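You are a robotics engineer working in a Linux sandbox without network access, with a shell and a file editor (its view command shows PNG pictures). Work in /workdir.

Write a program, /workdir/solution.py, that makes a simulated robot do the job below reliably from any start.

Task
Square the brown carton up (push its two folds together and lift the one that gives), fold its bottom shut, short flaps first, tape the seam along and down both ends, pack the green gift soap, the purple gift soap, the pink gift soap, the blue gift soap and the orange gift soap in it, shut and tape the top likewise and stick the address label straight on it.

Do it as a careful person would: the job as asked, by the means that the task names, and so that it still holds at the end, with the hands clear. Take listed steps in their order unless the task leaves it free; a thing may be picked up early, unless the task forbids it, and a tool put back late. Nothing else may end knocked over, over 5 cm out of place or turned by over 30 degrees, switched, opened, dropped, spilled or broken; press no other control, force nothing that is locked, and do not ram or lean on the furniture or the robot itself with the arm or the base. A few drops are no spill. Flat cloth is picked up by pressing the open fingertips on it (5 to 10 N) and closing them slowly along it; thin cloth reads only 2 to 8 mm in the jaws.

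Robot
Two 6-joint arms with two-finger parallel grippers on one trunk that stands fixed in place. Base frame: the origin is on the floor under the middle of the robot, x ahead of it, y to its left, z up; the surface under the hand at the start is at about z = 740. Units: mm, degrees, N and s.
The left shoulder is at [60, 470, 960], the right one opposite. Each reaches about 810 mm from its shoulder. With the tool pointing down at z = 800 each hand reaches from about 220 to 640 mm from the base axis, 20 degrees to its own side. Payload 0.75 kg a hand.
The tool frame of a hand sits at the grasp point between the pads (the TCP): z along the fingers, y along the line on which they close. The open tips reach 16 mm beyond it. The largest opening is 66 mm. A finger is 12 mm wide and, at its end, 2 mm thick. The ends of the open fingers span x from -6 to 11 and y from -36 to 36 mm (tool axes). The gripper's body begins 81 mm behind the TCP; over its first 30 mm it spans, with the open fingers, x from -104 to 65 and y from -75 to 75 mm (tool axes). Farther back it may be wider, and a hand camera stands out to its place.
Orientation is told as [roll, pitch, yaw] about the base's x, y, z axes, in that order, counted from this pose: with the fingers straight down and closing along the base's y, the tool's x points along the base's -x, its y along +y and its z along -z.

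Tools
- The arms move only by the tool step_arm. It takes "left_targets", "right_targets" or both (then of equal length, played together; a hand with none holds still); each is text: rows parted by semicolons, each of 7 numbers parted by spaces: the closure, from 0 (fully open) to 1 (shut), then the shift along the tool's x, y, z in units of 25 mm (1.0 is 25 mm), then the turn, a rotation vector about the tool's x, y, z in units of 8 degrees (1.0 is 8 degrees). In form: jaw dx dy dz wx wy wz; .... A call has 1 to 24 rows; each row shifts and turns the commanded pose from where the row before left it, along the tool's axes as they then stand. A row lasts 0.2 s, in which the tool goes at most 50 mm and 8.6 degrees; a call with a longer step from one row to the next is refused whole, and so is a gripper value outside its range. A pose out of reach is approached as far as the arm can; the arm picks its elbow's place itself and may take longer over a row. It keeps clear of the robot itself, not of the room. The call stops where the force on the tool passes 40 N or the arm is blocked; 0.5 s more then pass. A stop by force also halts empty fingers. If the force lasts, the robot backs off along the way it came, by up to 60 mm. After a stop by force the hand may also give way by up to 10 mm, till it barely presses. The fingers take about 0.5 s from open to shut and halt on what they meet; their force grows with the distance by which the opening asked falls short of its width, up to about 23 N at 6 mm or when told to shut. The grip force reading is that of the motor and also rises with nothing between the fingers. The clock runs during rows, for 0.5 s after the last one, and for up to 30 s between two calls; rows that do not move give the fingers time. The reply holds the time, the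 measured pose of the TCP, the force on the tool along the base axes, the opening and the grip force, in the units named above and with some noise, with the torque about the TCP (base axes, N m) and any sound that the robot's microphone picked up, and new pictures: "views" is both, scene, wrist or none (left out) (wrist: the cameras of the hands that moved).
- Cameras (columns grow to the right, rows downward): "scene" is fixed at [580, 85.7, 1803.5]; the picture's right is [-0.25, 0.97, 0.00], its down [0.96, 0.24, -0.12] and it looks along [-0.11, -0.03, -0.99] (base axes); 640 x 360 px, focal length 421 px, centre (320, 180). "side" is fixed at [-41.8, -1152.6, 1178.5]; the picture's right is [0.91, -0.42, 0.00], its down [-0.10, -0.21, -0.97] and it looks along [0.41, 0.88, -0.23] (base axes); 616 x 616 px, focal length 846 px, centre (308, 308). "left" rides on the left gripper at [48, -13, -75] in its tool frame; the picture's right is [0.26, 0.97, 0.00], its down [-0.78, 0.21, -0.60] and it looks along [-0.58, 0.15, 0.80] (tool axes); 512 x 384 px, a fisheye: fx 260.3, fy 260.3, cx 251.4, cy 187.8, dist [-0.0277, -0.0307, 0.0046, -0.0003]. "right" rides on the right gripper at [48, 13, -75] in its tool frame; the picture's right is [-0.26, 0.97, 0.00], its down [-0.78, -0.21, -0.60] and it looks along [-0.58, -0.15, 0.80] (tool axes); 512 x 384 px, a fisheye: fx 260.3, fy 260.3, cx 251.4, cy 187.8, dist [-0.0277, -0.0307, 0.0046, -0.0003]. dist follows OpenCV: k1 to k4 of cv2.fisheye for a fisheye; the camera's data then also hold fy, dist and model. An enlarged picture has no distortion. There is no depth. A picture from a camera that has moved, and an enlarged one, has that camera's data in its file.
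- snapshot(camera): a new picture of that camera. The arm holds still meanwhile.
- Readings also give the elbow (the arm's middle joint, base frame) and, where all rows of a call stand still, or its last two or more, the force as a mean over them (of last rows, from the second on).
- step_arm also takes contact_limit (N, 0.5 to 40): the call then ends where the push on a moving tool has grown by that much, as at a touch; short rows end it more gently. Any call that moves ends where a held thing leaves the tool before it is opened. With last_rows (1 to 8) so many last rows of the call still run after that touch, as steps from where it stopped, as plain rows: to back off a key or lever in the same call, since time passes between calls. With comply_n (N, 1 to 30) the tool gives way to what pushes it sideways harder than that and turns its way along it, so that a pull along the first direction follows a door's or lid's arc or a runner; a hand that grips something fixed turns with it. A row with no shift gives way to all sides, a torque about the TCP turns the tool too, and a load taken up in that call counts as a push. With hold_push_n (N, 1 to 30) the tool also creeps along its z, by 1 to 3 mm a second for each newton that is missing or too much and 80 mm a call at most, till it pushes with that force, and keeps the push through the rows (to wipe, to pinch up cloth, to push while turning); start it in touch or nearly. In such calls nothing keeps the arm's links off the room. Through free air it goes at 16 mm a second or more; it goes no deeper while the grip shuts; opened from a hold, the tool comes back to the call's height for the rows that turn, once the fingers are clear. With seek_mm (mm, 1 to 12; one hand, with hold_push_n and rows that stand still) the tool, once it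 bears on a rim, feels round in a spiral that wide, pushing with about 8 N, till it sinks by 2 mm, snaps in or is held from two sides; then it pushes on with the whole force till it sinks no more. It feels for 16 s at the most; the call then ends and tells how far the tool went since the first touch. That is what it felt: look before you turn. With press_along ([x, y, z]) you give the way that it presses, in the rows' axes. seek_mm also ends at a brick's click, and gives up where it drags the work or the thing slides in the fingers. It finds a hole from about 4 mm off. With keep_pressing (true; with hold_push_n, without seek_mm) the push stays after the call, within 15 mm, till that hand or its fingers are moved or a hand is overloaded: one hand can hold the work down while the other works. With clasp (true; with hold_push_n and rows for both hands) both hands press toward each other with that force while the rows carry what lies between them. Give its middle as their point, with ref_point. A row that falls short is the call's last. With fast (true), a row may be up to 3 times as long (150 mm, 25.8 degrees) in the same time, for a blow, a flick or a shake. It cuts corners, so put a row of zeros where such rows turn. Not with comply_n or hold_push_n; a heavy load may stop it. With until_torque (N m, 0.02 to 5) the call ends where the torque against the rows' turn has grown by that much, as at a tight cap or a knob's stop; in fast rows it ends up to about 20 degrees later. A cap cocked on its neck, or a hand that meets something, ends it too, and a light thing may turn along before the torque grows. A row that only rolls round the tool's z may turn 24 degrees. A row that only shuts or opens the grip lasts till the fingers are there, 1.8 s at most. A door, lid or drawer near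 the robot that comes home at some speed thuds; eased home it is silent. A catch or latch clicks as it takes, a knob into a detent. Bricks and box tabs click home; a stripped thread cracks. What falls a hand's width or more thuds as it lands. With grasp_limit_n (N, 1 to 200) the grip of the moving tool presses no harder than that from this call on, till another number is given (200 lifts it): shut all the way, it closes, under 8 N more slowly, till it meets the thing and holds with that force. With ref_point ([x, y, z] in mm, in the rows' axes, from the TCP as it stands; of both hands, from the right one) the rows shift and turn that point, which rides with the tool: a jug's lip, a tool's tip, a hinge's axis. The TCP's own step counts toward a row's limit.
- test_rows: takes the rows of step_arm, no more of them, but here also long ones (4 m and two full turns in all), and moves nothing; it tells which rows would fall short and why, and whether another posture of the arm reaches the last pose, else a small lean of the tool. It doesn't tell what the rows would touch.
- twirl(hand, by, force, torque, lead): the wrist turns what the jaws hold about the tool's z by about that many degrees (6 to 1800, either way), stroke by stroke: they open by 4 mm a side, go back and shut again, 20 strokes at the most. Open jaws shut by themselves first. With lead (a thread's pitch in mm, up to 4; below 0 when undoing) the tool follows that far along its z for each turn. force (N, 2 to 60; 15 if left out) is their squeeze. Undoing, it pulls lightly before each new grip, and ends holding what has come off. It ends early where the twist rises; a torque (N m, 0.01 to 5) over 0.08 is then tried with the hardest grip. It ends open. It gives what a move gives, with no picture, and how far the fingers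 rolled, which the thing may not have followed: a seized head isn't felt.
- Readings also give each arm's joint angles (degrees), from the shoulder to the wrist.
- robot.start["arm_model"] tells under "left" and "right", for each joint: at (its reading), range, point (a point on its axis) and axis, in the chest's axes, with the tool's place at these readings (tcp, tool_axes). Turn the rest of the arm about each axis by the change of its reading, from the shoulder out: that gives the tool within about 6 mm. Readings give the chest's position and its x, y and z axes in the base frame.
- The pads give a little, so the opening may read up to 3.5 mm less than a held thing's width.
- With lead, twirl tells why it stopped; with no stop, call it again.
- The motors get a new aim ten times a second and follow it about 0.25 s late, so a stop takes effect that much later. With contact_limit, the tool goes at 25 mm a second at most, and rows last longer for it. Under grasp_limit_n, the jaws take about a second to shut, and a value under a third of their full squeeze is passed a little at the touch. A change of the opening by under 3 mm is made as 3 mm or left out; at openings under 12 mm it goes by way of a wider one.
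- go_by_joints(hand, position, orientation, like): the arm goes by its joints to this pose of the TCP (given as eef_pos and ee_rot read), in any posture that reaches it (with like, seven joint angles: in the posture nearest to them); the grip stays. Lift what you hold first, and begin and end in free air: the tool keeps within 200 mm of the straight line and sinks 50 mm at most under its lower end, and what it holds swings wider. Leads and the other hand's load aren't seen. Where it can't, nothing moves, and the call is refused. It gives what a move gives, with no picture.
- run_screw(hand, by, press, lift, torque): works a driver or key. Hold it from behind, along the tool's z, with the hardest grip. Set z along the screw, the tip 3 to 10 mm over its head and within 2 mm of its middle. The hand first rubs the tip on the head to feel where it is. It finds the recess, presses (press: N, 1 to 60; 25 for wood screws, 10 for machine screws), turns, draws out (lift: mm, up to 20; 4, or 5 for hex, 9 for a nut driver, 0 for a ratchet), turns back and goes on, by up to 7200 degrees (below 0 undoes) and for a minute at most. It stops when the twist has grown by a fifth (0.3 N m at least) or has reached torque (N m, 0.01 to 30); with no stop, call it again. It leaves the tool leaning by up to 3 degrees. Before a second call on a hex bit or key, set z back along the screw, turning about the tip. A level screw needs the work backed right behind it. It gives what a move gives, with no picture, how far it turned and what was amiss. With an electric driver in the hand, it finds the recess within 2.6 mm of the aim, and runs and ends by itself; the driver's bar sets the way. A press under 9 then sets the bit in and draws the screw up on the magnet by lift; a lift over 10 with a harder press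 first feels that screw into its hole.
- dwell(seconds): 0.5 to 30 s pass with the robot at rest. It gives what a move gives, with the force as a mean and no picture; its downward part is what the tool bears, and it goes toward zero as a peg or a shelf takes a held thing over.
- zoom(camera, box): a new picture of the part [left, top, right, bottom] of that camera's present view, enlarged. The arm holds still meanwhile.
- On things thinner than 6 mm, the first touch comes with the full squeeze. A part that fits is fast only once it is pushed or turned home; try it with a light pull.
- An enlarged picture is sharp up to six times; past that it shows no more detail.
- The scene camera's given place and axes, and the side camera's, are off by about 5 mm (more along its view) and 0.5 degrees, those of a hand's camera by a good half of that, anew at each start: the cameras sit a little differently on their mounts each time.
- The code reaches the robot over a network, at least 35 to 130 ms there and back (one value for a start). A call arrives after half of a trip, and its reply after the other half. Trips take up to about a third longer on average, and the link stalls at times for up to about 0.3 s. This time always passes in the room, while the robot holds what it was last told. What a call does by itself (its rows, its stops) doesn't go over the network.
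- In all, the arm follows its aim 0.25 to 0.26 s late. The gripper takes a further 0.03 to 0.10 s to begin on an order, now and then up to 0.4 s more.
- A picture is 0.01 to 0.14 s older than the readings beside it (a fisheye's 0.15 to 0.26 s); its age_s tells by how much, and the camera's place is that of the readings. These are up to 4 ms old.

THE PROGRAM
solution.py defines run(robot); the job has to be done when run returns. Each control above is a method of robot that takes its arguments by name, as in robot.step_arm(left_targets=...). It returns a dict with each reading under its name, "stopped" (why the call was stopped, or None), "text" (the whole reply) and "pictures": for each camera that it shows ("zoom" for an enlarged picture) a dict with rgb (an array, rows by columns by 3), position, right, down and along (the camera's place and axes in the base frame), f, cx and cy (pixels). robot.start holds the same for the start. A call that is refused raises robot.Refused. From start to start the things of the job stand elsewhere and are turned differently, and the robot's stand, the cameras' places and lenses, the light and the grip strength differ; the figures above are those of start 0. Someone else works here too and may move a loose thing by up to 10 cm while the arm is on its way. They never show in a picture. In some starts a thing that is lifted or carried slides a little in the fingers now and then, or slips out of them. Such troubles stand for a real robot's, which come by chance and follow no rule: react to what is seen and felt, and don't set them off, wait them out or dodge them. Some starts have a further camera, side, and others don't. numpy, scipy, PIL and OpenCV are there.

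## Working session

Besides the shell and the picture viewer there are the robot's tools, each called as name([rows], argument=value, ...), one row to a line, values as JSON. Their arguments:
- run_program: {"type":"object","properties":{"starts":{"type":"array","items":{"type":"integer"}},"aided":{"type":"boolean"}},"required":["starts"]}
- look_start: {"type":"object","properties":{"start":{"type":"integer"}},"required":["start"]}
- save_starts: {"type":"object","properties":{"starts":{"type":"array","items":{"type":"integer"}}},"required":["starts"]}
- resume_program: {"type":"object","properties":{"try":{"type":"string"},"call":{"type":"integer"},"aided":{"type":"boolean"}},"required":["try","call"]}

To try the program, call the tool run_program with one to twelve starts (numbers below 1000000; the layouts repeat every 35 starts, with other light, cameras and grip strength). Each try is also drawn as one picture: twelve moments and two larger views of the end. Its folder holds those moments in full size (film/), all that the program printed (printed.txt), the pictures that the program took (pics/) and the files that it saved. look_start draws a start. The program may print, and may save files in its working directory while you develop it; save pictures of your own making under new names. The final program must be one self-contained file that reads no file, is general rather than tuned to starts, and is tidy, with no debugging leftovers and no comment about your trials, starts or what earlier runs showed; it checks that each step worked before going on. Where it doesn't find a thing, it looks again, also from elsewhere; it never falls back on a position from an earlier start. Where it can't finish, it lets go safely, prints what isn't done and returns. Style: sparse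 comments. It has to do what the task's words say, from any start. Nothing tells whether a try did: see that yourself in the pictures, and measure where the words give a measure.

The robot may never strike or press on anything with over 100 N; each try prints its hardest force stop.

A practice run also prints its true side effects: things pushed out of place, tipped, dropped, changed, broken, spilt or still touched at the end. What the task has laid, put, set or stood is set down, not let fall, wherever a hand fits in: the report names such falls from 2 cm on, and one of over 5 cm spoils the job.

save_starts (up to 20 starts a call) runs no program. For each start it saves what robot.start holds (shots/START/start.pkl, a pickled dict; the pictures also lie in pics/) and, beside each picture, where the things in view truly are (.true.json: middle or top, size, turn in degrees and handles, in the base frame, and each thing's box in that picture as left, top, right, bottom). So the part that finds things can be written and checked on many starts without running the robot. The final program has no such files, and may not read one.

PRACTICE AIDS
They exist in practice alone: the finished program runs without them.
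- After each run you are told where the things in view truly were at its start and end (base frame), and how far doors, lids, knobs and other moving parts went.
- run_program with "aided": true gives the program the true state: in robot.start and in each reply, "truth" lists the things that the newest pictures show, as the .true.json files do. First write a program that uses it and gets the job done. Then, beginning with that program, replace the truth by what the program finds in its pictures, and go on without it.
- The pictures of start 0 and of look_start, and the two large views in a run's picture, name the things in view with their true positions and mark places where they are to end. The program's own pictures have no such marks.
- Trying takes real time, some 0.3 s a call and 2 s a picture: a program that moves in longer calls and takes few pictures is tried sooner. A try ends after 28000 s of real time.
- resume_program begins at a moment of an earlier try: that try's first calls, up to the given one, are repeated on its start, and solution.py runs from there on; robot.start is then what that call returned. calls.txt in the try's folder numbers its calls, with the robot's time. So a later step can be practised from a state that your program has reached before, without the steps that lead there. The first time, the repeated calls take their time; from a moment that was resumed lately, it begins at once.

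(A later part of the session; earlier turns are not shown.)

```bash
cd /workdir && cat f/d_fit.py f/e_see.py; cat mk3.sh dev/over.py dev/log.py dev/x6.py
```

```text
# --------------------------------------------------------------------------- shapes seen in pictures

class Edges:
    """How strongly, and which way, edges run in a picture; shapes made of quadrangles are fitted to it."""

    def __init__(self, picture, near):
        self.picture, self.scale = picture, picture.scale(near)
        tones = np.log(cv2.GaussianBlur(picture.rgb.astype(np.float32), (0, 0), max(.7 * self.scale, .7)) + 12)
        tones += 1.5 * (tones - tones.mean(axis=2, keepdims=True))
        down, right = np.gradient(tones, axis=(0, 1))
        strength = (right ** 2 + down ** 2).sum(axis=2)
        field = np.dstack([(down ** 2 - right ** 2).sum(axis=2), -2 * (right * down).sum(axis=2)])
        self.field = field / (strength + 8 * np.median(strength))[..., None]

    def visible(self, quads):
        """Sample places on the edges that nothing hides: the corners between which they lie, and where."""
        corners = quads.reshape(-1, 3)
        ends = np.roll(np.arange(len(corners)).reshape(-1, 4), -1, axis=1).ravel()
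        counts = (norm(corners[ends] - corners, axis=1) / 8).astype(int) + 1
        first = np.repeat(np.arange(len(corners)), counts)
        part = np.concatenate([(np.arange(count) + .5) / count for count in counts])[:, None]
        points = corners[first] + (corners[ends[first]] - corners[first]) * part
        rays = self.picture.place - points
        rays /= norm(rays, axis=1, keepdims=True)
        seen = ~np.tril(norm(points[:, None] - points, axis=2) < 3.5, -1).any(axis=1)
        for origin, one, _, other in quads:
            sides = np.broadcast_to(np.column_stack([one - origin, other - origin]), (len(points), 3, 2))
            hit = np.linalg.solve(np.dstack([sides, 1e-6 - rays]), (points - origin)[..., None])[..., 0]
            seen &= (np.abs(hit[:, :2] - .5).max(axis=1) > .495) | (hit[:, 2] < 2.5)
        return first[seen], ends[first][seen], part[seen]

    def scores(self, quads, samples, field):
        first, second, part = samples
        pixels = self.picture.pixel(quads.reshape(len(quads), -1, 3)).astype(np.float32)
        x, y = (pixels[:, second] - pixels[:, first]).transpose(2, 0, 1)
        found = cv2.remap(field, pixels[:, first] + np.dstack([x, y]) * part.astype(np.float32), None, cv2.INTER_LINEAR)
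        return ((x * x - y * y) * found[..., 0] + 2 * x * y * found[..., 1]) / (x * x + y * y + 4)

    def fit(self, shape, guess, span, lever):
        """The state within `span` of `guess` in which `shape` fits best, and how well (up to 1).

        `lever` tells how many millimetres the edges move for each unit of the state.
        """
        random = np.random.default_rng(0)
        count = int(np.clip(np.prod(np.maximum(span * lever / 2.5, 1)[:4]), 300, 40000))
        states, best = guess + span * random.uniform(-1, 1, (count, len(guess))), guess
        for blur in (5, 4, 3, 3, 2, 2, 1.5, 1.5, 1, 1, 1, 1):
            samples = self.visible(shape(best[None])[0])
            field = cv2.GaussianBlur(self.field, (0, 0), blur * self.scale)
            scores = np.concatenate([self.scores(shape(some), samples, field).mean(axis=1)
                                     for some in np.array_split(states, len(states) // 300)])
            order = np.argsort(-scores * (1 - .1 * (((states - guess) / (span + 1e-6)) ** 2).mean(axis=1)))
            elite, best = states[order[:10 + int(10 * blur)]], states[order[:4]].mean(axis=0)
            best = best if blur < 2 else elite[0]
            steps = random.normal(size=(500, len(guess))) * random.uniform(0, blur, (500, 1)) / lever
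            states = np.vstack([elite, np.clip(np.resize(elite, steps.shape) + steps, guess - span, guess + span)])
        return best, scores[order[0]]


def placed(points, states):
    """Points of a shape in the base frame, for states that begin with x, y and a turn."""
    x, y, angle = states[:, :3, None, None].transpose(1, 0, 2, 3)
    along, across, z = np.moveaxis(points, -1, 0)
    return np.stack([x + along * cos(angle) - across * sin(angle), y + along * sin(angle) + across * cos(angle),
                     z + 0 * x], axis=-1)


def prism(outline, bottom, top):
    return [[(*a, bottom), (*b, bottom), (*b, top), (*a, top)] for a, b in zip(outline, np.roll(outline, -1, axis=0))]


def block(length, width, bottom, top):
    """The shape of a block's top and sides; with no height, of a sheet."""
    ring = np.array([(-1, -1), (1, -1), (1, 1), (-1, 1)]) * vec(length, width) / 2
    quads = [[(*corner, top) for corner in ring]] + (prism(ring, bottom, top) if top > bottom else [])
    return lambda states: placed(np.array(quads), states)


def drooping_label(z):
    """The shape of the label when one end is held at this height."""
    corners = np.array([[(-57, -38, z), (53, -38, z - 26), (53, 38, z - 30), (-57, 38, z - 3)]])
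    return lambda states: placed(corners, states)


LYING, ON_FLAPS, ON_END, STANDING = "lying", "on its flaps", "on its end", "standing"
LONG, SHORT, DEEP, FLAP, TAPE = 111.5, 76.5, 48, 75, 48


class Carton:
    """Where the carton is and how it is folded. On the table, `u` runs along it and `n` across it.

    Its state is x, y, the bearing of n, the angle between its walls, and how far the upper flaps at
    +u, -u, +n and -n are folded in. A lying carton is placed by the middle of its lowest wall.
    """

    LEVER = vec(1, 1, 2, 1.8, 1, 1, 1, 1)

    def __init__(self, stance, place, angle, corner=90, flaps=(0, 0, 0, 0)):
        self.stance, self.angle, self.corner, self.flaps = stance, angle, corner, vec(*flaps)
        self.state = vec(place[0], place[1], angle, corner, *flaps)
        self.taped = all(self.flaps == 90)
        self.n, self.u = heading(angle), heading(angle + 90)
        self.height = {LYING: 0, ON_FLAPS: 2 * DEEP + FLAP - 2, ON_END: 2 * LONG, STANDING: 2 * DEEP - 1}[stance]
        self.top = level(place, TABLE + self.height)
        self.corners = self.panels(self.state[None]).reshape(-1, 3)
        self.middle = self.corners.reshape(4, 12, 3)[:, :4].mean(axis=(0, 1))

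    def at(self, along, across, up):
        return self.top + self.u * along + self.n * across + UP * up

    def moved(self, place, angle):
        return Carton(self.stance, place, angle, self.corner, self.flaps)

    def folded(self, *flaps):
        return Carton(self.stance, self.top, self.angle, self.corner, flaps)

    def panels(self, states):
        count, quads = len(states), []
        lower = np.full(count, 0 if self.stance in (LYING, ON_FLAPS) else 90)
        for upper, (out, depth, half, hinge) in zip(states[:, 4:].T, (
                (vec(1, 0, 0), LONG, SHORT, DEEP - 5), (vec(-1, 0, 0), LONG, SHORT, DEEP - 5),
                (vec(0, 1, 0), SHORT, LONG, DEEP - 1), (vec(0, -1, 0), SHORT, LONG, DEEP - 1))):
            side, foot = np.cross(UP, out), np.tile(out * (depth - 1), (count, 1))
            quads.append([foot + side * a * (half - 1) + UP * b * hinge for a, b in ((-1, -1), (1, -1), (1, 1), (-1, 1))])
            for way, angle in ((UP, upper[:, None]), (-UP, lower[:, None])):
                bare = FLAP - TAPE / 2 * (self.taped and half == LONG and way is UP)
                root, flap = foot + way * hinge, bare * (way * cos(angle) - out * sin(angle))
                quads.append([root + side * a * (half - 4) + b * flap for a, b in ((-1, 0), (1, 0), (1, 1), (-1, 1))])
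        u, n, h = np.array(quads).transpose(3, 2, 0, 1)
        corner = states[:, 3, None, None]
        if self.stance == LYING:
            n = n + SHORT - 1
            points = h, u - n * cos(corner), TABLE + 3 + n * sin(corner) + np.minimum(n, 4) * cos(corner)
        elif self.stance == ON_END:
            points = n, -h, TABLE + LONG + u
        else:
            points = n * sin(corner), u - n * cos(corner), self.top[2] - DEEP + 1 + h
        return placed(np.stack(points, axis=-1), states)

    def tumbled(self, place, rot, gap):
        """A function that takes a pose along as the carton is turned by `rot` and held `gap` above `place`."""
        middle = level(place, TABLE + gap - ((self.corners - self.middle) @ rot.T)[:, 2].min())
        return lambda pose: pose._replace(at=middle + rot @ (pose.at - self.middle), rot=rot @ pose.rot)

    def roof(self, points):
        """How high a travelling hand must stay over these places."""
        local, corners = ((p - self.top) @ np.array([self.u, self.n]).T for p in (points, self.corners))
        outside = np.maximum(corners.min(axis=0) - local, local - corners.max(axis=0)).max(axis=1)
        return np.where(outside < 35, self.corners[:, 2].max() + 22, 0)

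    def fitted(self, edges, shift, swing, corner=0, flaps=0):
        span = np.r_[shift, shift, swing, corner, np.ones(4) * flaps * (not self.taped)]
        state, score = edges.fit(self.panels, self.state, span, self.LEVER)
        return Carton(self.stance, state, state[2], state[3], state[4:].round()), score


# ------------------------------------------------------------------------------ things on the table

LABEL_TOP, HANDLE_HEIGHT, HUB_TOP, SOAP_TOP = 824, 778, 807, 779
WRAPPERS = {"green": 85, "purple": 295, "pink": 345, "blue": 220, "orange": 22}


def mean_over(image, step, angle, along, across):
    """At each cell of a grid, the image's mean over a turned rectangle that is given from that cell."""
    half = int(norm([np.abs(along).max(), np.abs(across).max()]) / step) + 1
    corners = np.array([rot_z(angle) @ vec(a, b, 0) for a in along for b in across])[:, 1::-1]
    kernel = polygon(corners / step + half, (2 * half + 1,) * 2)
    return cv2.filter2D(image, -1, kernel / kernel.sum())


def lighter_than_around(image, step, angle, parts, length, width):
    around = [mean_over(image, step, angle, along, across) for s in (-1, 1) for along, across in (
        (s * vec(length / 2 + 3, length / 2 + 10), vec(-.4, .4) * width),
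        (vec(-.45, .45) * length, s * vec(width / 2 + 3, width / 2 + 10)))]
    inside = [mean_over(image, step, angle, vec(*part), vec(-.4, .4) * width) for part in parts]
    return np.min(inside, axis=0) - np.mean(around, axis=0) - np.std(around, axis=0)


SOAP = block(77, 49, SOAP_TOP - 28, SOAP_TOP - 1)
HANDLE = block(129, 21, HANDLE_HEIGHT - 15, HANDLE_HEIGHT + 15)


def refined(picture, thing, shape, shift=8, swing=10):
    guess = vec(*thing.middle[:2], thing.angle)
    state, score = Edges(picture, thing.middle).fit(shape, guess, vec(shift, shift, swing), vec(1, 1, .7))
    return Thing(level(state, thing.middle[2]), state[2]) if score > .25 else None


def find_label(picture, near, span, angle=0):
    """The white label, with its length within 20 degrees of `angle`."""
    points, angles = grid(near, 0, span, span, 3), angle + np.arange(-20, 21, 5)
    white = np.log(picture.colours(points)[..., 2] + 30)
    contrast = np.array([lighter_than_around(white, 3, a, ((-50, 0), (0, 50)), 114, 76) for a in angles])
    which, *cell = np.unravel_index(contrast.argmax(), contrast.shape)
    if contrast.max() > .15:
        return refined(picture, Thing(points[tuple(cell)], angles[which]), block(114, 76, near[2], near[2]))


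def find_gun(picture, near):
    """The lying tape gun: the middle of its red handle, and the way from there along it to the roller."""
    points = grid(level(near, HANDLE_HEIGHT), 0, 280, 200, 2)
    red, green, blue = picture.colours(points).transpose(2, 0, 1)
    mask = ((green < .6 * red) & (green - blue < .22 * (red - blue)) & (red > 35)).astype(np.uint8)
    mask = cv2.morphologyEx(cv2.morphologyEx(mask, cv2.MORPH_CLOSE, np.ones((2, 2))), cv2.MORPH_OPEN, np.ones((3, 3)))
    handles, hubs = [], []
    for contour in cv2.findContours(mask, cv2.RETR_EXTERNAL, cv2.CHAIN_APPROX_SIMPLE)[0]:
        (column, row), sides, _ = cv2.minAreaRect(contour)
        middle, (width, length) = points[0, 0] + 2 * vec(row, column, 0), 2 * np.sort(sides)
        if 105 < length < 165 and 14 < width < 52:
            handles.append(middle)
        elif 58 < width and length < 88:
            hubs.append(picture.point(picture.pixel(middle), HUB_TOP))
    for handle, hub in product(handles, hubs):
        if 108 < norm((hub - handle)[:2]) < 145:
            gun = Thing(handle, bearing(hub - handle) - atan(29, 122))
            return refined(picture, gun, HANDLE, 6, 2)


def find_soaps(picture, near, span):
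    """Soaps, by their two bare ends, which are lighter than what lies round them."""
    points, angles = grid(level(near, SOAP_TOP), 0, span, span, 3), np.arange(0, 180, 7.5)
    light = np.log(picture.colours(points)[..., 1] + 20)
    contrast = np.array([lighter_than_around(light, 3, a, ((-36, -26), (26, 36)), 78, 50) for a in angles])
    soaps = []
    while contrast.max() > .25:
        which, *cell = np.unravel_index(contrast.argmax(), contrast.shape)
        soap = Thing(points[tuple(cell)], angles[which])
        contrast[:, norm(points - soap.middle, axis=2) < 50] = 0
        soaps.append(refined(picture, soap, SOAP))
    return [soap for soap in soaps if soap]


def likeness(picture, soap):
    """How much of each wrapper's hue the soap's band shows; glare makes all of them small."""
    rgb = picture.colours(grid(soap.middle, soap.angle, 19, 20, 2))
    hue, saturation, _ = cv2.cvtColor(rgb, cv2.COLOR_RGB2HSV).reshape(-1, 3).T
    return np.array([np.mean(saturation * np.exp(-(wrap(hue - other) / 30) ** 2)) for other in WRAPPERS.values()])


def taped_part(picture, carton):
    """How much of the seam is covered by the tape, which is more orange or shinier than the card beside it."""
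    tones = np.log(picture.colours(grid(carton.top, carton.angle + 90, 100, 60, 2)) + 10)
    contrast = np.median(tones[:, 21:40], axis=1) - np.median(tones[:, np.r_[:13, -13:0]], axis=1)
    return np.mean(norm(contrast, axis=1) > .11)


def find_bounds(picture, carton):
    """How far ahead the table begins, and the foot of the card that stands behind the carton."""
    middle = level(vec(470, carton.at(-75, 0, 0)[1]), TABLE)
    points = grid(middle, 0, 300, 420, 2)
    red, _, blue = cv2.blur(picture.colours(points), (7, 3)).transpose(2, 0, 1)
    x, on_carton = points[:, 0, 0], norm(points - carton.top, axis=2) < 80
    warm = red - blue > .72 * np.median((red - blue)[on_carton])
    grey = 1 - blue / (red + 1) < .72 * np.median((1 - blue / (red + 1))[on_carton])
    grey &= (x > carton.top[0] + 60)[:, None]
    grey[-1] = True
    foot, beside = x[grey.argmax(axis=0)][130:-130], points[0, 130:-130, 1] - middle[1]
    lines = np.array(list(product(x, np.arange(-15, 16))))
    near = np.maximum(4 - np.abs(lines[:, :1] - tan(lines[:, 1:]) * beside - foot), 0)
    ahead, angle = lines[(near * (foot < x[-1])).sum(axis=1).argmax()]
    return np.median(x[warm.argmax(axis=0)]), Thing(vec(ahead, middle[1], TABLE), angle)


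#!/bin/bash
# mk3.sh 'args of drive'
cd /workdir; cat f/*.py dev/over.py dev/log.py $2 > solution.py; printf "\ndef run(robot): drive(robot,$1)\n" >> solution.py; python3 -m py_compile solution.py
# ---- development overlay (not part of the final program)
import pickle as _pk, os as _os, json as _js, time as _tm, traceback as _tb
np.set_printoptions(precision=1, suppress=True, linewidth=170)
class Dev:
    r=None; n=0; truth={}; t=0; t0=_tm.time(); tag=''; meta=None
_LOG=open('log.txt','w',buffering=1); import builtins as _bi
def print(*a): _bi.print(*a,file=_LOG)
_call=Rig.call
def _logged(self,tool,**k):
    Dev.n+=1; f=getattr(self.robot,tool)
    class P:
        Refused=self.robot.Refused
        def __getattr__(s,name):
            def g(**kw):
                r=f(**kw); Dev.t=r.get('time_s',Dev.t); Dev.r=r if 'left_force' in r else Dev.r
                for t in r.get('truth',None) or []: Dev.truth[t['name'].replace('brown carton ','')]=dict(t,t=Dev.t,n=Dev.n)
                for cam,p in (r.get('pictures') or {}).items():
                    _os.makedirs('shot',exist_ok=True)
                    _pk.dump(dict({a:b for a,b in p.items() if a!='rgb'},png=cv2.imencode('.png',p['rgb'][...,::-1])[1],camera=kw.get('camera'),truth=r.get('truth'),tag=Dev.tag,meta=Dev.meta),open(f'shot/{Dev.n:04d}.pkl','wb'))
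                for ln in r['text'].split('\n'):
                    if tool not in ('zoom','snapshot','test_rows') and ln.strip() and not ln.startswith(('time_s','left_','right_','chest ','stopped in','left joints allow','right joints allow')): print(f'#{Dev.n} NOTE',ln[:150])
                if r['stopped']: print(f'#{Dev.n} STOP',r['stopped'][:80])
                for h in ('left','right'):
                    if tool=='step_arm' and h+'_targets' in kw and (r['stopped'] or norm(r[h+'_force'])>27): print(f'#{Dev.n} FORCE',h[0],round(norm(r[h+'_force'])),np.round(r[h+'_force']),np.delete(r[h+'_joint angles'],2).round(),[f'{f.name}' for f in _tb.extract_stack()[-12:-3] if f.name not in ('g','move','play','call','told','attempt','drive','run','<lambda>','_logged')][-3:])
                return r
            return g
    robot=self.robot; self.robot=P()
    try: return _call(self,tool,**k)
    finally: self.robot=robot
Rig.call=_logged

# ---- development logging
import io as _io, sys as _sys
def fresh(k,age=1): t=Dev.truth.get(k); return t if t and Dev.n-t['n']<age else None
def true_middle():
    for a,b in (('brown carton','back wall'),('left wall','right wall')):
        if fresh(a,4) and fresh(b,4):
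            p,q=vec(*Dev.truth[a]['centre']),vec(*Dev.truth[b]['centre']); return (p+q)/2,p-q,a[0]
    return None,None,None
def hinges():
    K=('right wall','right bottom flap','left bottom flap','front bottom flap','back bottom flap','right top flap','left top flap','front top flap','back top flap')
    v=[f"{Dev.truth[k]['now']:.0f}" if fresh(k,4) else '?' for k in K]; return f"w{v[0]} b[{' '.join(v[1:5])}] t[{' '.join(v[5:])}]"
def say(*a): print(f'#{Dev.n}',*a)
_look=Job.look
def look(s,*expected,**k):
    Dev.tag='look '+Dev.step; e=expected[0] if expected else s.carton; Dev.meta=dict(stance=e.stance,state=e.state,freedom=k,error=s.eye.error)
    c=_look(s,*expected,**k); m,d,w=true_middle(); Dev.meta=None; Dev.tag=Dev.step; err=''
    if m is not None:
        Dev.off=m-c.middle; err=f'true-est {Dev.off}'
        if abs(d[2])<20 and norm(d)>100 and c.stance!=LYING: err+=f' {wrap(bearing(d)-c.angle,90):.0f}'
    say('look',c.stance[:6],c.state.round().astype(int),'moved',(c.state-e.state)[:3].round().astype(int),err,hinges()); return c
Job.look=look
def peek(job,point,span):
    "a picture for me only"
    side=job.rig.robot_pictures.get('side')
    if side is None: return job.eye.zoom(point,span)
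    p=Picture(side); h=min(span*p.scale(point)/2,308); m=np.clip(p.pixel(point),h,616-h); job.rig.call('zoom',camera='side',box=[int(v) for v in (*m-h,*m+h)])
def true_gun(arm):
    g=fresh('red tape gun')
    if not g: return None,None
    hp=vec(*g['handles'][0]); d=vec(*g['centre'])-hp; G0=arm.rot@Dev.held.axes
    def f(r):
        G=turn(r)@G0; return np.r_[G@vec(93.5,17.5,0)-d,2*(acos(G[2,2])-g['tilt']),.03*r]
    G=turn(least_squares(f,ZERO+.01).x)@G0
    return hp+G@vec(232.5,-33,0),G
_move=Arm.move
def move(s,*w,**k):
    _move(s,*w,**k)
    if Dev.zs is not None: Dev.zs.append('%.1f/%.0f'%(s.at[2]-740,Dev.r[s.name+'_force'][2]))
    if _sys._getframe(1).f_code.co_name=='lift_fold' and k.get('speed')==40: Dev.lift.append('%.0f/%.1f/%.0f,%.0f'%(s.rig.left.force[2],s.rig.left.at[2]-740,s.lag[1],s.lag[2]))
    if Dev.gun and norm(s.tip)>100:
        j=Dev.job; b=j.carton; peek(j,s.at+UP*40,380); X,G=true_gun(s); f=lambda v:vec(v@b.u,v@b.n,v[2])
        say('gun goal',f(s.goal.at-b.top).round(),'read',f(s.at-b.top).round(),'F%.0f g%.1f'%(norm(s.row.push),s.gap),*(() if X is None else ('true',f(X-Dev.off*vec(1,1,0)-b.top).round(),'tool',((X-Dev.off*vec(1,1,0)-s.at)@s.rot).round(),'tilt %.0f lean %.0f swing %.0f'%(atan(-f(G[:,0])[0],-G[2,0]),acos(G[2,2])-90,wrap(bearing(G[:,2])-b.angle+180)))))
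Arm.move=move
_feel=Arm.feel
def feel(s,*a,**k):
    Dev.zs=[]
    try: x=_feel(s,*a,**k); return x
    finally: say('felt',s.name,' '.join(Dev.zs)); Dev.zs=None
Dev.zs=None
Arm.feel=feel
_grip=Arm.grip
def grip(s,jaw,*a,**k):
    _grip(s,jaw,*a,**k)
    if jaw==1: say('gap',s.gap,'N',Dev.r[s.name+'_finger_force'],'lag',s.lag)
Arm.grip=grip
_follow=Rig.follow
def follow(s,ways,**k):
    n=Dev.n; _follow(s,ways,**k); b=s.carton; f=lambda v:vec(v@b.u,v@b.n,v[2]).round()
    if Dev.peek: peek(Dev.job,b.top+UP*30,420)
    say('followed',Dev.n-n,*[f'{a.name[0]} at {f(a.at-b.top)} lag {f(a.lag)} push {f(a.row.push)}' for a in ways],*([hinges()] if Dev.peek else []))
Rig.follow=follow
def traced(name):
    f=getattr(Job,name)
    def g(s,*a,**k):
        r=f(s,*a,**k); say('end',name,*[f'{x.name[0]}z{x.at[2]:.0f}' for x in s.rig.arms if x.busy]); return r
    setattr(Job,name,g)
for _n in 'pin hold_shut take_gun put_gun'.split(): traced(_n)
class _P(_pk.Pickler):
    def persistent_id(s,o):
        if o is Dev.robot: return 'robot'
        if isinstance(o,type) and globals().get(o.__name__) is o and o.__module__==Job.__module__: return o.__name__
class _U(_pk.Unpickler):
    def persistent_load(s,i): return Dev.robot if i=='robot' else globals()[i]
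Dev.peek=False; Dev.step=''; Dev.gun=False; Dev.off=ZERO
def drive(robot,resume=None,last=99,peeks=False):
    "resume=(run folder, step index)"
    Dev.robot=robot; first=0; Dev.peek=peeks
    if resume:
        import glob
        first=resume[1]; Dev.n,Dev.off,job=_U(open(glob.glob(f"/workdir/runs/{resume[0]}_start{_os.getcwd().split('_start')[1]}/ck{first}.pkl")[0],'rb')).load()
        for a in job.rig.arms: a.read(robot.start)
        job.carton=job.rig.carton
    else:
        job=Job(robot); job.rig.robot_pictures=robot.start['pictures']
    Dev.job=job
    for i,(name,step) in list(enumerate(job.steps()))[first:last+1]:
        _P(open(f'ck{i}.pkl','wb')).dump((Dev.n,Dev.off,job)); Dev.step=Dev.tag=name; say('==',i,name,f't{Dev.t:.0f} real{_tm.time()-Dev.t0:.0f}')
        def told():
            try: return step()
            except Trouble as e:
                say('TROUBLE',str(e)[:150],[f'{f.name}:{f.lineno}' for f in _tb.extract_tb(e.__traceback__)[1:5]],*[f'{a.name[0]}{a.at.round()} gap{a.gap}' for a in job.rig.arms])
                try: peek(job,job.carton.middle,600); job.eye.overview(); say(hinges())
                except Exception: pass
                raise
        try: job.attempt(told)
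        except Exception as e:
            say('FAILED',repr(e),[f'{f.name}:{f.lineno}' for f in _tb.extract_tb(e.__traceback__)[1:6]])
            try: peek(job,job.carton.middle,600); job.eye.overview(); say(hinges())
            except Exception: pass
            return
        if i==0: say('zero',job.left.zero,job.right.zero,'bounds',round(job.edge),round(job.right_bound),round(job.left_bound),job.rig.card,'n',len(job.eye.sights))
    say('DONE',f't{Dev.t:.0f} real{_tm.time()-Dev.t0:.0f}')


_refined=refined
def refined(picture,thing,shape,*a):
    r=_refined(picture,thing,shape,*a)
    if picture.place[2]<1300 and len(a)==2 and a[0]>10: say('glance',None if r is None else ((r.middle-thing.middle)[:2].round(),round(r.angle-thing.angle)))
    return r
_tp=taped_part
def taped_part(*a): r=_tp(*a); say('taped %.2f'%r); return r
_rt=Job.run_tape
def run_tape(s,ends): _rt(s,ends); say('ends',ends)
Job.run_tape=run_tape
_fl=find_label
def find_label(picture,near,*a):
    r=_fl(picture,near,*a); say('label',r and ((r.middle-near)[:2].round(),round(r.angle-(a[1] if len(a)>1 else 0),1))); return r

_lf=Job.lift_fold
def lift_fold_(s,f):
    Dev.lift=['dip%.0f %.0f/%.1f'%(acos(s.left.rot[2,2])-90,s.left.force[2],s.left.at[2]-740)]
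    try: _lf(s,f)
    finally: say('lift',*Dev.lift)
Job.lift_fold=lift_fold_

_bel=Gun.believe
def believe(s,st): Dev.held=s; _bel(s,st)
Gun.believe=believe
def gun_line(g):
    s,b=g.arm,g.box; X,G=true_gun(s); f=lambda v:vec(v@b.u,v@b.n,v[2])
    out=['goal',f(s.goal.at-b.top).round(),'read',f(s.at-b.top).round(),'F%.0f g%.1f'%(norm(s.row.push),s.gap)]
    if X is not None: out+=['true',f(X-Dev.off*vec(1,1,0)-b.top).round(),Rotation.from_matrix(s.rot.T@G@GUN_IN_HAND.T).as_euler('yzx',True).round(),'tls %.0f %.0f %.0f'%(atan(-f(G[:,0])[0],-G[2,0]),acos(G[2,2])-90,wrap(bearing(G[:,2])-b.angle+180))]
    return out
_see=Gun.see
def see(s,face):
    Dev.meta=dict(q=s.arm.q,zero=s.arm.zero,error=s.eye.error,box=s.box.state,off=Dev.off,prior=s.state); Dev.tag='gun'; Dev.score=0
    try: r=_see(s,face)
    finally: Dev.meta=None; Dev.tag=Dev.step
    say('see',face,s.state[:4].round(),'%.2f'%Dev.score,*gun_line(s)); return r
Gun.see=see
_fit=Edges.fit
def fit_(s,*a): r=_fit(s,*a); Dev.score=r[1]; return r
Edges.fit=fit_
_st=Gun.stroke
def stroke(s,*a):
    r=_st(s,*a); n=s.sounds.count('rip'); peek(Dev.job,s.arm.at+UP*40,380); say('stroke',a,r,n,*gun_line(s)); return r
Gun.stroke=stroke
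TRIES=1
def xpin(self,yaw,roll,dip,drag):
    flat, arm, ledge = self.carton, self.left, self.ledge
    def pose(across, z): return To(level(flat.at(-22, across, 0), z), aim(flat.angle+yaw, dip, 90+roll), 1)
    arm.approach(pose(-100, TABLE + 23), pose(-125, TABLE + 4), back=UP * 100)
    ledge = arm.feel(22) - 8
    arm.move(pose(-100, ledge + 18), pose(-125, ledge + 18), speed=40)
    arm.go(pose(-125, ledge + 3), speed=20)
    T=[]; f=lambda: T.append('%.1f,%.1f'%((arm.at-flat.top)@flat.n,arm.at[2]-ledge))
    arm.move(pose(-120, ledge + 3), pose(-116, ledge + 3), speed=15, spin=10); f()
    arm.move(pose(-113, ledge - 1.5), speed=15, spin=10); f()
    arm.press(-13*UP+drag*flat.n); f(); T.append(str(np.round(arm.force)))
    arm.busy=True; flat=self.look(); f()
    r=self.right; r.tip = vec(0, -33, 16)
    def rp(along, up, dip=60): return To(flat.at(along, -91, up), frame(aim(flat.angle + 88, dip)[:, 2], UP), 0)
    r.approach(rp(-271, 18), back=UP * 120)
    if not hasattr(self,'hh'): self.hh=r.feel(26) - TABLE + 1.5
    r.go(rp(-271, self.hh + 4), rp(-271, self.hh), speed=15); r.move(rp(-255, self.hh), To(push=3 * flat.u), speed=15); f()
    r.move(rp(-255,14),speed=40); f(); lag=r.lag.round()
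    r.move(rp(-257,self.hh+2),rp(-275,self.hh+3).pushing(ZERO),rp(-275,100),speed=40); r.empty()
    say('PIN',(yaw,roll,dip,drag),'%.1f'%(ledge-740),*T,'F%.0f'%arm.force[2],'lag',lag)
    arm.shift(UP * 5 - flat.n * 14, UP * 90 - flat.n * 20); arm.busy=False
def square(self):
    for v in [(0,0,44,0),(0,0,44,3),(0,0,41,0),(0,0,41,3)]*2:
        self.look()
        for _ in range(3):
            flat, goal = self.carton, self.squaring_place(); goal=goal.moved(goal.top+vec(10,0,0),goal.angle)
            if max(norm(flat.at(u, 0, 0) - goal.at(u, 0, 0)) for u in (-260, 110)) < 18: break
            self.slide(flat, goal); self.look(goal)
        xpin(self,*v)
Job.square=square
```

```bash
cd /workdir && grep -n "== 16" runs/120_start42/log.txt; sed -n '/== 16/,/== 17/p' runs/120_start42/log.txt | cut -c1-230 | head -70; cat dev/show.py dev/film.py dev/tr.sh dev/tl.sh dev/ed.py
```

```text
102:#586 == 16 tape the top t1047 real1204
#586 == 16 tape the top t1047 real1204
#596 followed 5 l at [92. -2.  9.] lag [ 0.  2. -4.] push [ 3.  2. -4.]
#597 FORCE l 28 [-4.  6. 26.] [ 69.  21. 116. -72.  24. 100.] ['tape', 'hold_shut']
#597 end hold_shut lz842
#603 glance (array([2., 6.]), 0)
#613 gap 22.8 N 12.8 lag [-4.1  0.5 -1.9]
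#616 gap 21.9 N 21.1 lag [-0.8  0.8  3.7]
#617 end take_gun lz842 rz967
#620 see -1 [-0.  0.  1. -2.] 0.51 goal [-143.    1.  -45.] read [-143.   -0.  -50.] F0 g21.9 true [-144.   -2.  -51.] [-1.  1.  0.] tls -46 18 -7
#627 NOTE heard: rip
#630 see -1 [ 5. -9. -2.  1.] 0.49 goal [-127.  -18.  -52.] read [-124.  -18.  -56.] F5 g23.6 true [-128.  -18.  -64.] [ 5. -9.  2.] tls -42 14 -0
#640 see -1 [ 6. -8. -3.  1.] 0.50 goal [-125.   -3.  -43.] read [-125.   -3.  -46.] F5 g23.4 true [-127.   -5.  -54.] [ 6. -9.  1.] tls -46 16 -2
#641 NOTE heard: rip
#642 NOTE heard: snap, rip
#643 stroke (-1, -46, -2, 2) True 3 goal [-125.   -0.   -2.] read [-121.    1.   -6.] F5 g23.8 true [-126.   -5.  -18.] [  8. -11.  -0.] tls -44 18 2
#645 see 0 [ 2. -2. -4. -1.] 0.51 goal [-87.  15.  41.] read [-80.  17.  41.] F0 g22.4 true [-87.  16.  31.] [ 2. -3.  1.] tls -24 4 -8
#650 NOTE heard: rip
#652 NOTE heard: rip
#654 NOTE heard: rip
#655 see 0 [ 2.  1. -3. -2.] 0.48 goal [-94.   2.  17.] read [-104.   -3.   11.] F5 g23.1 true [-91.  -5.  14.] [ 2.  5. -4.] tls -28 -1 -5
#656 NOTE heard: rip, rip
#657 NOTE heard: rip, rip
#658 stroke (0, -99, 30, 4) True 7 goal [30. -0. 11.] read [18. -3. 10.] F5 g23.2 true [ 31. -11.  14.] [ 4.  3. -5.] tls -26 -0 0
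#660 NOTE heard: rip
#664 FORCE l 34 [-9. 10. 31.] [ 38.  30.  98.  56.  35. -95.] ['tape', 'run_tape', 'run_tape']
#665 see 0 [ 2. -2. -1. -1.] 0.45 goal [23. -2.  8.] read [12. -5.  7.] F5 g23.2 true [33. -8. 14.] [ 3.  5. -4.] tls -26 0 -2
#666 NOTE heard: rip
#667 NOTE heard: rip
#668 stroke (0, 30, 102, 2) True 2 goal [102.  -0.   7.] read [97. -8.  1.] F5 g23.1 true [116.  -3.   6.] [ 1.  4. -3.] tls -26 1 -3
#670 see 0 [ 1. -2. -2. -1.] 0.46 goal [103.   5.  32.] read [103.   4.  29.] F0 g21.9 true [107.   1.  25.] [ 2. -1. -1.] tls -23 2 -2
#672 see 1 [ 2.  0.  1. -2.] 0.54 goal [143.  -2. -14.] read [146.  -2. -20.] F0 g21.9 true [145.  -1. -27.] [ 2. -0. -1.] tls 56 4 4
#679 NOTE heard: rip
#679 FORCE r 28 [ -7.  25. -10.] [ 97.  50.  59. -77.  74.  38.] ['stroke', 'stroke', 'land']
#682 see 1 [11. 19.  2. -4.] 0.56 goal [131. -30. -17.] read [130. -26. -18.] F6 g26.3 true [126. -26. -20.] [12. 17.  1.] tls 57 2 -7
#692 NOTE heard: snap
#698 gap 22.6 N 9.2 lag [-0.8  0.4  1. ]
#701 end put_gun
#701 TROUBLE the roller has missed the carton ['tape:1381', 'run_tape:1919', 'run_tape:1443', 'stroke:1952'] l[ 331.  616. 1208.] gap0.0 r[ 407. -221.  923.] gap36.5
#703 w? b[? 90 90 ?] t[? 90 90 ?]
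#707 look standi [394  -1  58  93  89  96  47  43] moved [ 1 -1  0]  w? b[? 90 90 ?] t[90 90 90 90]
#717 followed 4 l at [91. -1.  8.] lag [ 1.  1. -3.] push [2. 1. 2.]
#718 end hold_shut lz842
#722 glance (array([1., 6.]), 0)
#734 gap 30.4 N 11.8 lag [-0.8 -0.5 -1.9]
#734 end put_gun lz842
#734 TROUBLE the gun's handle is not in the jaws ['tape:1380', 'g:1871', 'take_gun:1417'] l[317.  47. 842.] gap65.8 r[ 433. -215.  773.] gap30.4
#736 w88 b[90 ? ? ?] t[90 ? 90 90]
#743 look standi [390   6  59  93  89  95  47  43] moved [-3  7  2]  w88 b[? ? ? ?] t[90 90 90 90]
#753 followed 4 l at [92. -1.  7.] lag [ 0.  1. -2.] push [0. 1. 2.]
#754 end hold_shut lz842
#759 glance (array([2., 7.]), -1)
#771 gap 23.1 N 12.2 lag [-2.1  4.8 -2.3]
#774 gap 21.9 N 20.6 lag [0.4 2.5 7. ]
#775 end take_gun lz842 rz965
#778 see -1 [-0.  0.  2. -2.] 0.49 goal [-144.    0.  -45.] read [-146.   -1.  -52.] F0 g21.9 true [-146.   -4.  -54.] [-1.  0.  0.] tls -45 18 -7
#785 NOTE heard: rip
#788 see -1 [ 0. -3.  3. -3.] 0.47 goal [-133.   -2.  -49.] read [-130.   -2.  -52.] F5 g22.4 true [-130.   -5.  -56.] [ 0. -3.  1.] tls -44 18 -4
#792 see -1 [ 3. -2.  1. -2.] 0.51 goal [-137.   -8.  -47.] read [-137.   -8.  -51.] F0 g22.6 true [-141.   -8.  -58.] [ 2. -3.  2.] tls -44 15 -7
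#799 NOTE heard: rip
#802 see -1 [ 3. -9.  1. -1.] 0.47 goal [-128.   -2.  -44.] read [-127.   -0.  -43.] F7 g23.9 true [-130.   -2.  -51.] [ 3. -9.  3.] tls -43 17 -3
#803 NOTE heard: snap, rip
#803 FORCE r 29 [ 26.   2. -13.] [ 12.  56.  56.  79.  73. -57.] ['stroke', 'stroke', 'roll']
#804 NOTE heard: rip
#805 stroke (-1, -46, -2, 2) True 3 goal [-127.    0.   -2.] read [-126.    0.   -5.] F7 g24.0 true [-129.   -3.  -12.] [  3. -10.   2.] tls -42 18 -2
#807 see 0 [ 1. -1. -0. -1.] 0.52 goal [-83.  14.  42.] read [-82.  15.  41.] F0 g22.0 true [-85.  15.  36.] [-0. -1.  2.] tls -25 2 -10
#812 NOTE heard: rip
#814 NOTE heard: rip
#817 see 0 [ 1.  2.  3. -2.] 0.49 goal [-96.   1.  13.] read [-102.   -3.    8.] F5 g23.4 true [-89.  -4.  14.] [ 1.  6. -3.] tls -27 -1 -7
#818 NOTE heard: rip, rip
#819 NOTE heard: rip, rip
"show.py cols scale run:start:n,n,n ..."
from ld import *
cols,sc=int(sys.argv[1]),float(sys.argv[2]); ims=[]
for a in sys.argv[3:]:
    r,s,ns=a.split(':'); D=glob.glob(f'/workdir/runs/{r}_start{s}')[0]; have=sorted(int(f[-8:-4]) for f in glob.glob(D+'/shot/*.pkl'))
    for n in ns.split(','):
        for k in ([h for h in have if int(n.split('-')[0])<=h<=int(n.split('-')[1])] if '-' in n else [min(have,key=lambda h:abs(h-int(n)))]):
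            d=shot(f'{D}/shot/{k:04d}.pkl'); im=d['rgb']; f=sc*640/im.shape[1] if im.shape[1]>im.shape[0] else sc*480/im.shape[0]; im=cv2.resize(im,None,fx=f,fy=f,interpolation=cv2.INTER_AREA); cv2.putText(im,f'{s}#{k}',(4,16),0,.55,(255,255,0),2); ims.append(im)
sheet(ims,cols)
"film.py cols scale run:start:i,i [crop l,t,r,b]"
from ld import *
cols,sc=int(sys.argv[1]),float(sys.argv[2]); ims=[]
for a in sys.argv[3:]:
    r,s,ns,*c=a.split(':')
    for n in ns.split(','):
        f=glob.glob(f'/workdir/runs/{r}_start{s}/film/{int(n):02d}_*')[0]; im=cv2.imread(f)[...,::-1]; print(im.shape,end='')
        if c: l,t,rr,b=map(int,c[0].split(',')); im=im[t:b,l:rr]
        im=cv2.resize(im,None,fx=sc,fy=sc,interpolation=cv2.INTER_AREA if sc<1 else cv2.INTER_CUBIC); cv2.putText(im,s+' '+f.split('_')[-1][:-4],(4,16),0,.55,(255,255,0),2); ims.append(im)
sheet(ims,cols)
#!/bin/bash
# tr.sh run : troubles and endings
for d in /workdir/runs/$1_start*; do echo "--- ${d##*_}"; grep -E "TROUBLE|FAILED|DONE|STOP|taped|ends|label|Error" $d/log.txt | grep -v "== " | cut -c1-${2:-190} | sed 's/np.float64//g; s/array//g' | awk '{k=$2 $3 $4 $5 $6; if(c[k]++<2)print}'; done
#!/bin/bash
# tl.sh run start from-step [lines] : compact log
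grep -A${4:-400} "== $3 " /workdir/runs/$1_start$2/log.txt | sed 's/np.float64//g; s/array//g; s/\. / /g; s/\.\]/]/g; s/\[ */[/g; s/  */ /g; s/gun goal/G/; s/NOTE heard://; s/ lean / /; s/ swing / /; s/ read / /; s/out of reach, approached as far as the arm can//' | cut -c1-150
import os; os.chdir('/workdir')
def sub(f,a,b,n=1):
    if '/' not in f: f=[ 'f/'+x for x in sorted(os.listdir('f')) if x.startswith(f) and x.endswith('.py')][0]
    s=open(f).read(); assert s.count(a)>=1,(f,a)
    assert n!=1 or s.count(a)==1,('many',f,a)
    open(f,'w').write(s.replace(a,b))
def cut(f,a,b,new):
    "replace from a up to (not including) b"
    f=[ 'f/'+x for x in sorted(os.listdir('f')) if x.startswith(f) and x.endswith('.py')][0]
    s=open(f).read(); i=s.index(a); j=s.index(b,i+1) if b else len(s); open(f,'w').write(s[:i]+new+s[j:])
```

```bash
cd /workdir/dev && python3 show.py 2 0.9 120:42:672,682,702,703,722,735 && cat ../runs/120_start42/calls.txt | sed -n 670,695p | cut -c1-150
```

```text
670 1166.2 s zoom
671 1170.0 s step_arm
672 1170.1 s zoom
673 1171.2 s step_arm
674 1172.1 s step_arm
675 1173.1 s step_arm
676 1174.1 s step_arm
677 1175.6 s step_arm
678 1176.8 s step_arm
679 1178.1 s step_arm
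680 1179.9 s step_arm
681 1181.4 s step_arm
682 1181.5 s zoom
683 1183.0 s step_arm
684 1183.8 s step_arm
685 1184.8 s step_arm
686 1185.8 s step_arm
687 1187.2 s step_arm
688 1188.7 s step_arm
689 1190.7 s step_arm
690 1193.5 s step_arm
691 1198.2 s step_arm
692 1200.6 s step_arm
693 1206.1 s step_arm
694 1208.9 s step_arm
695 1210.7 s step_arm
```

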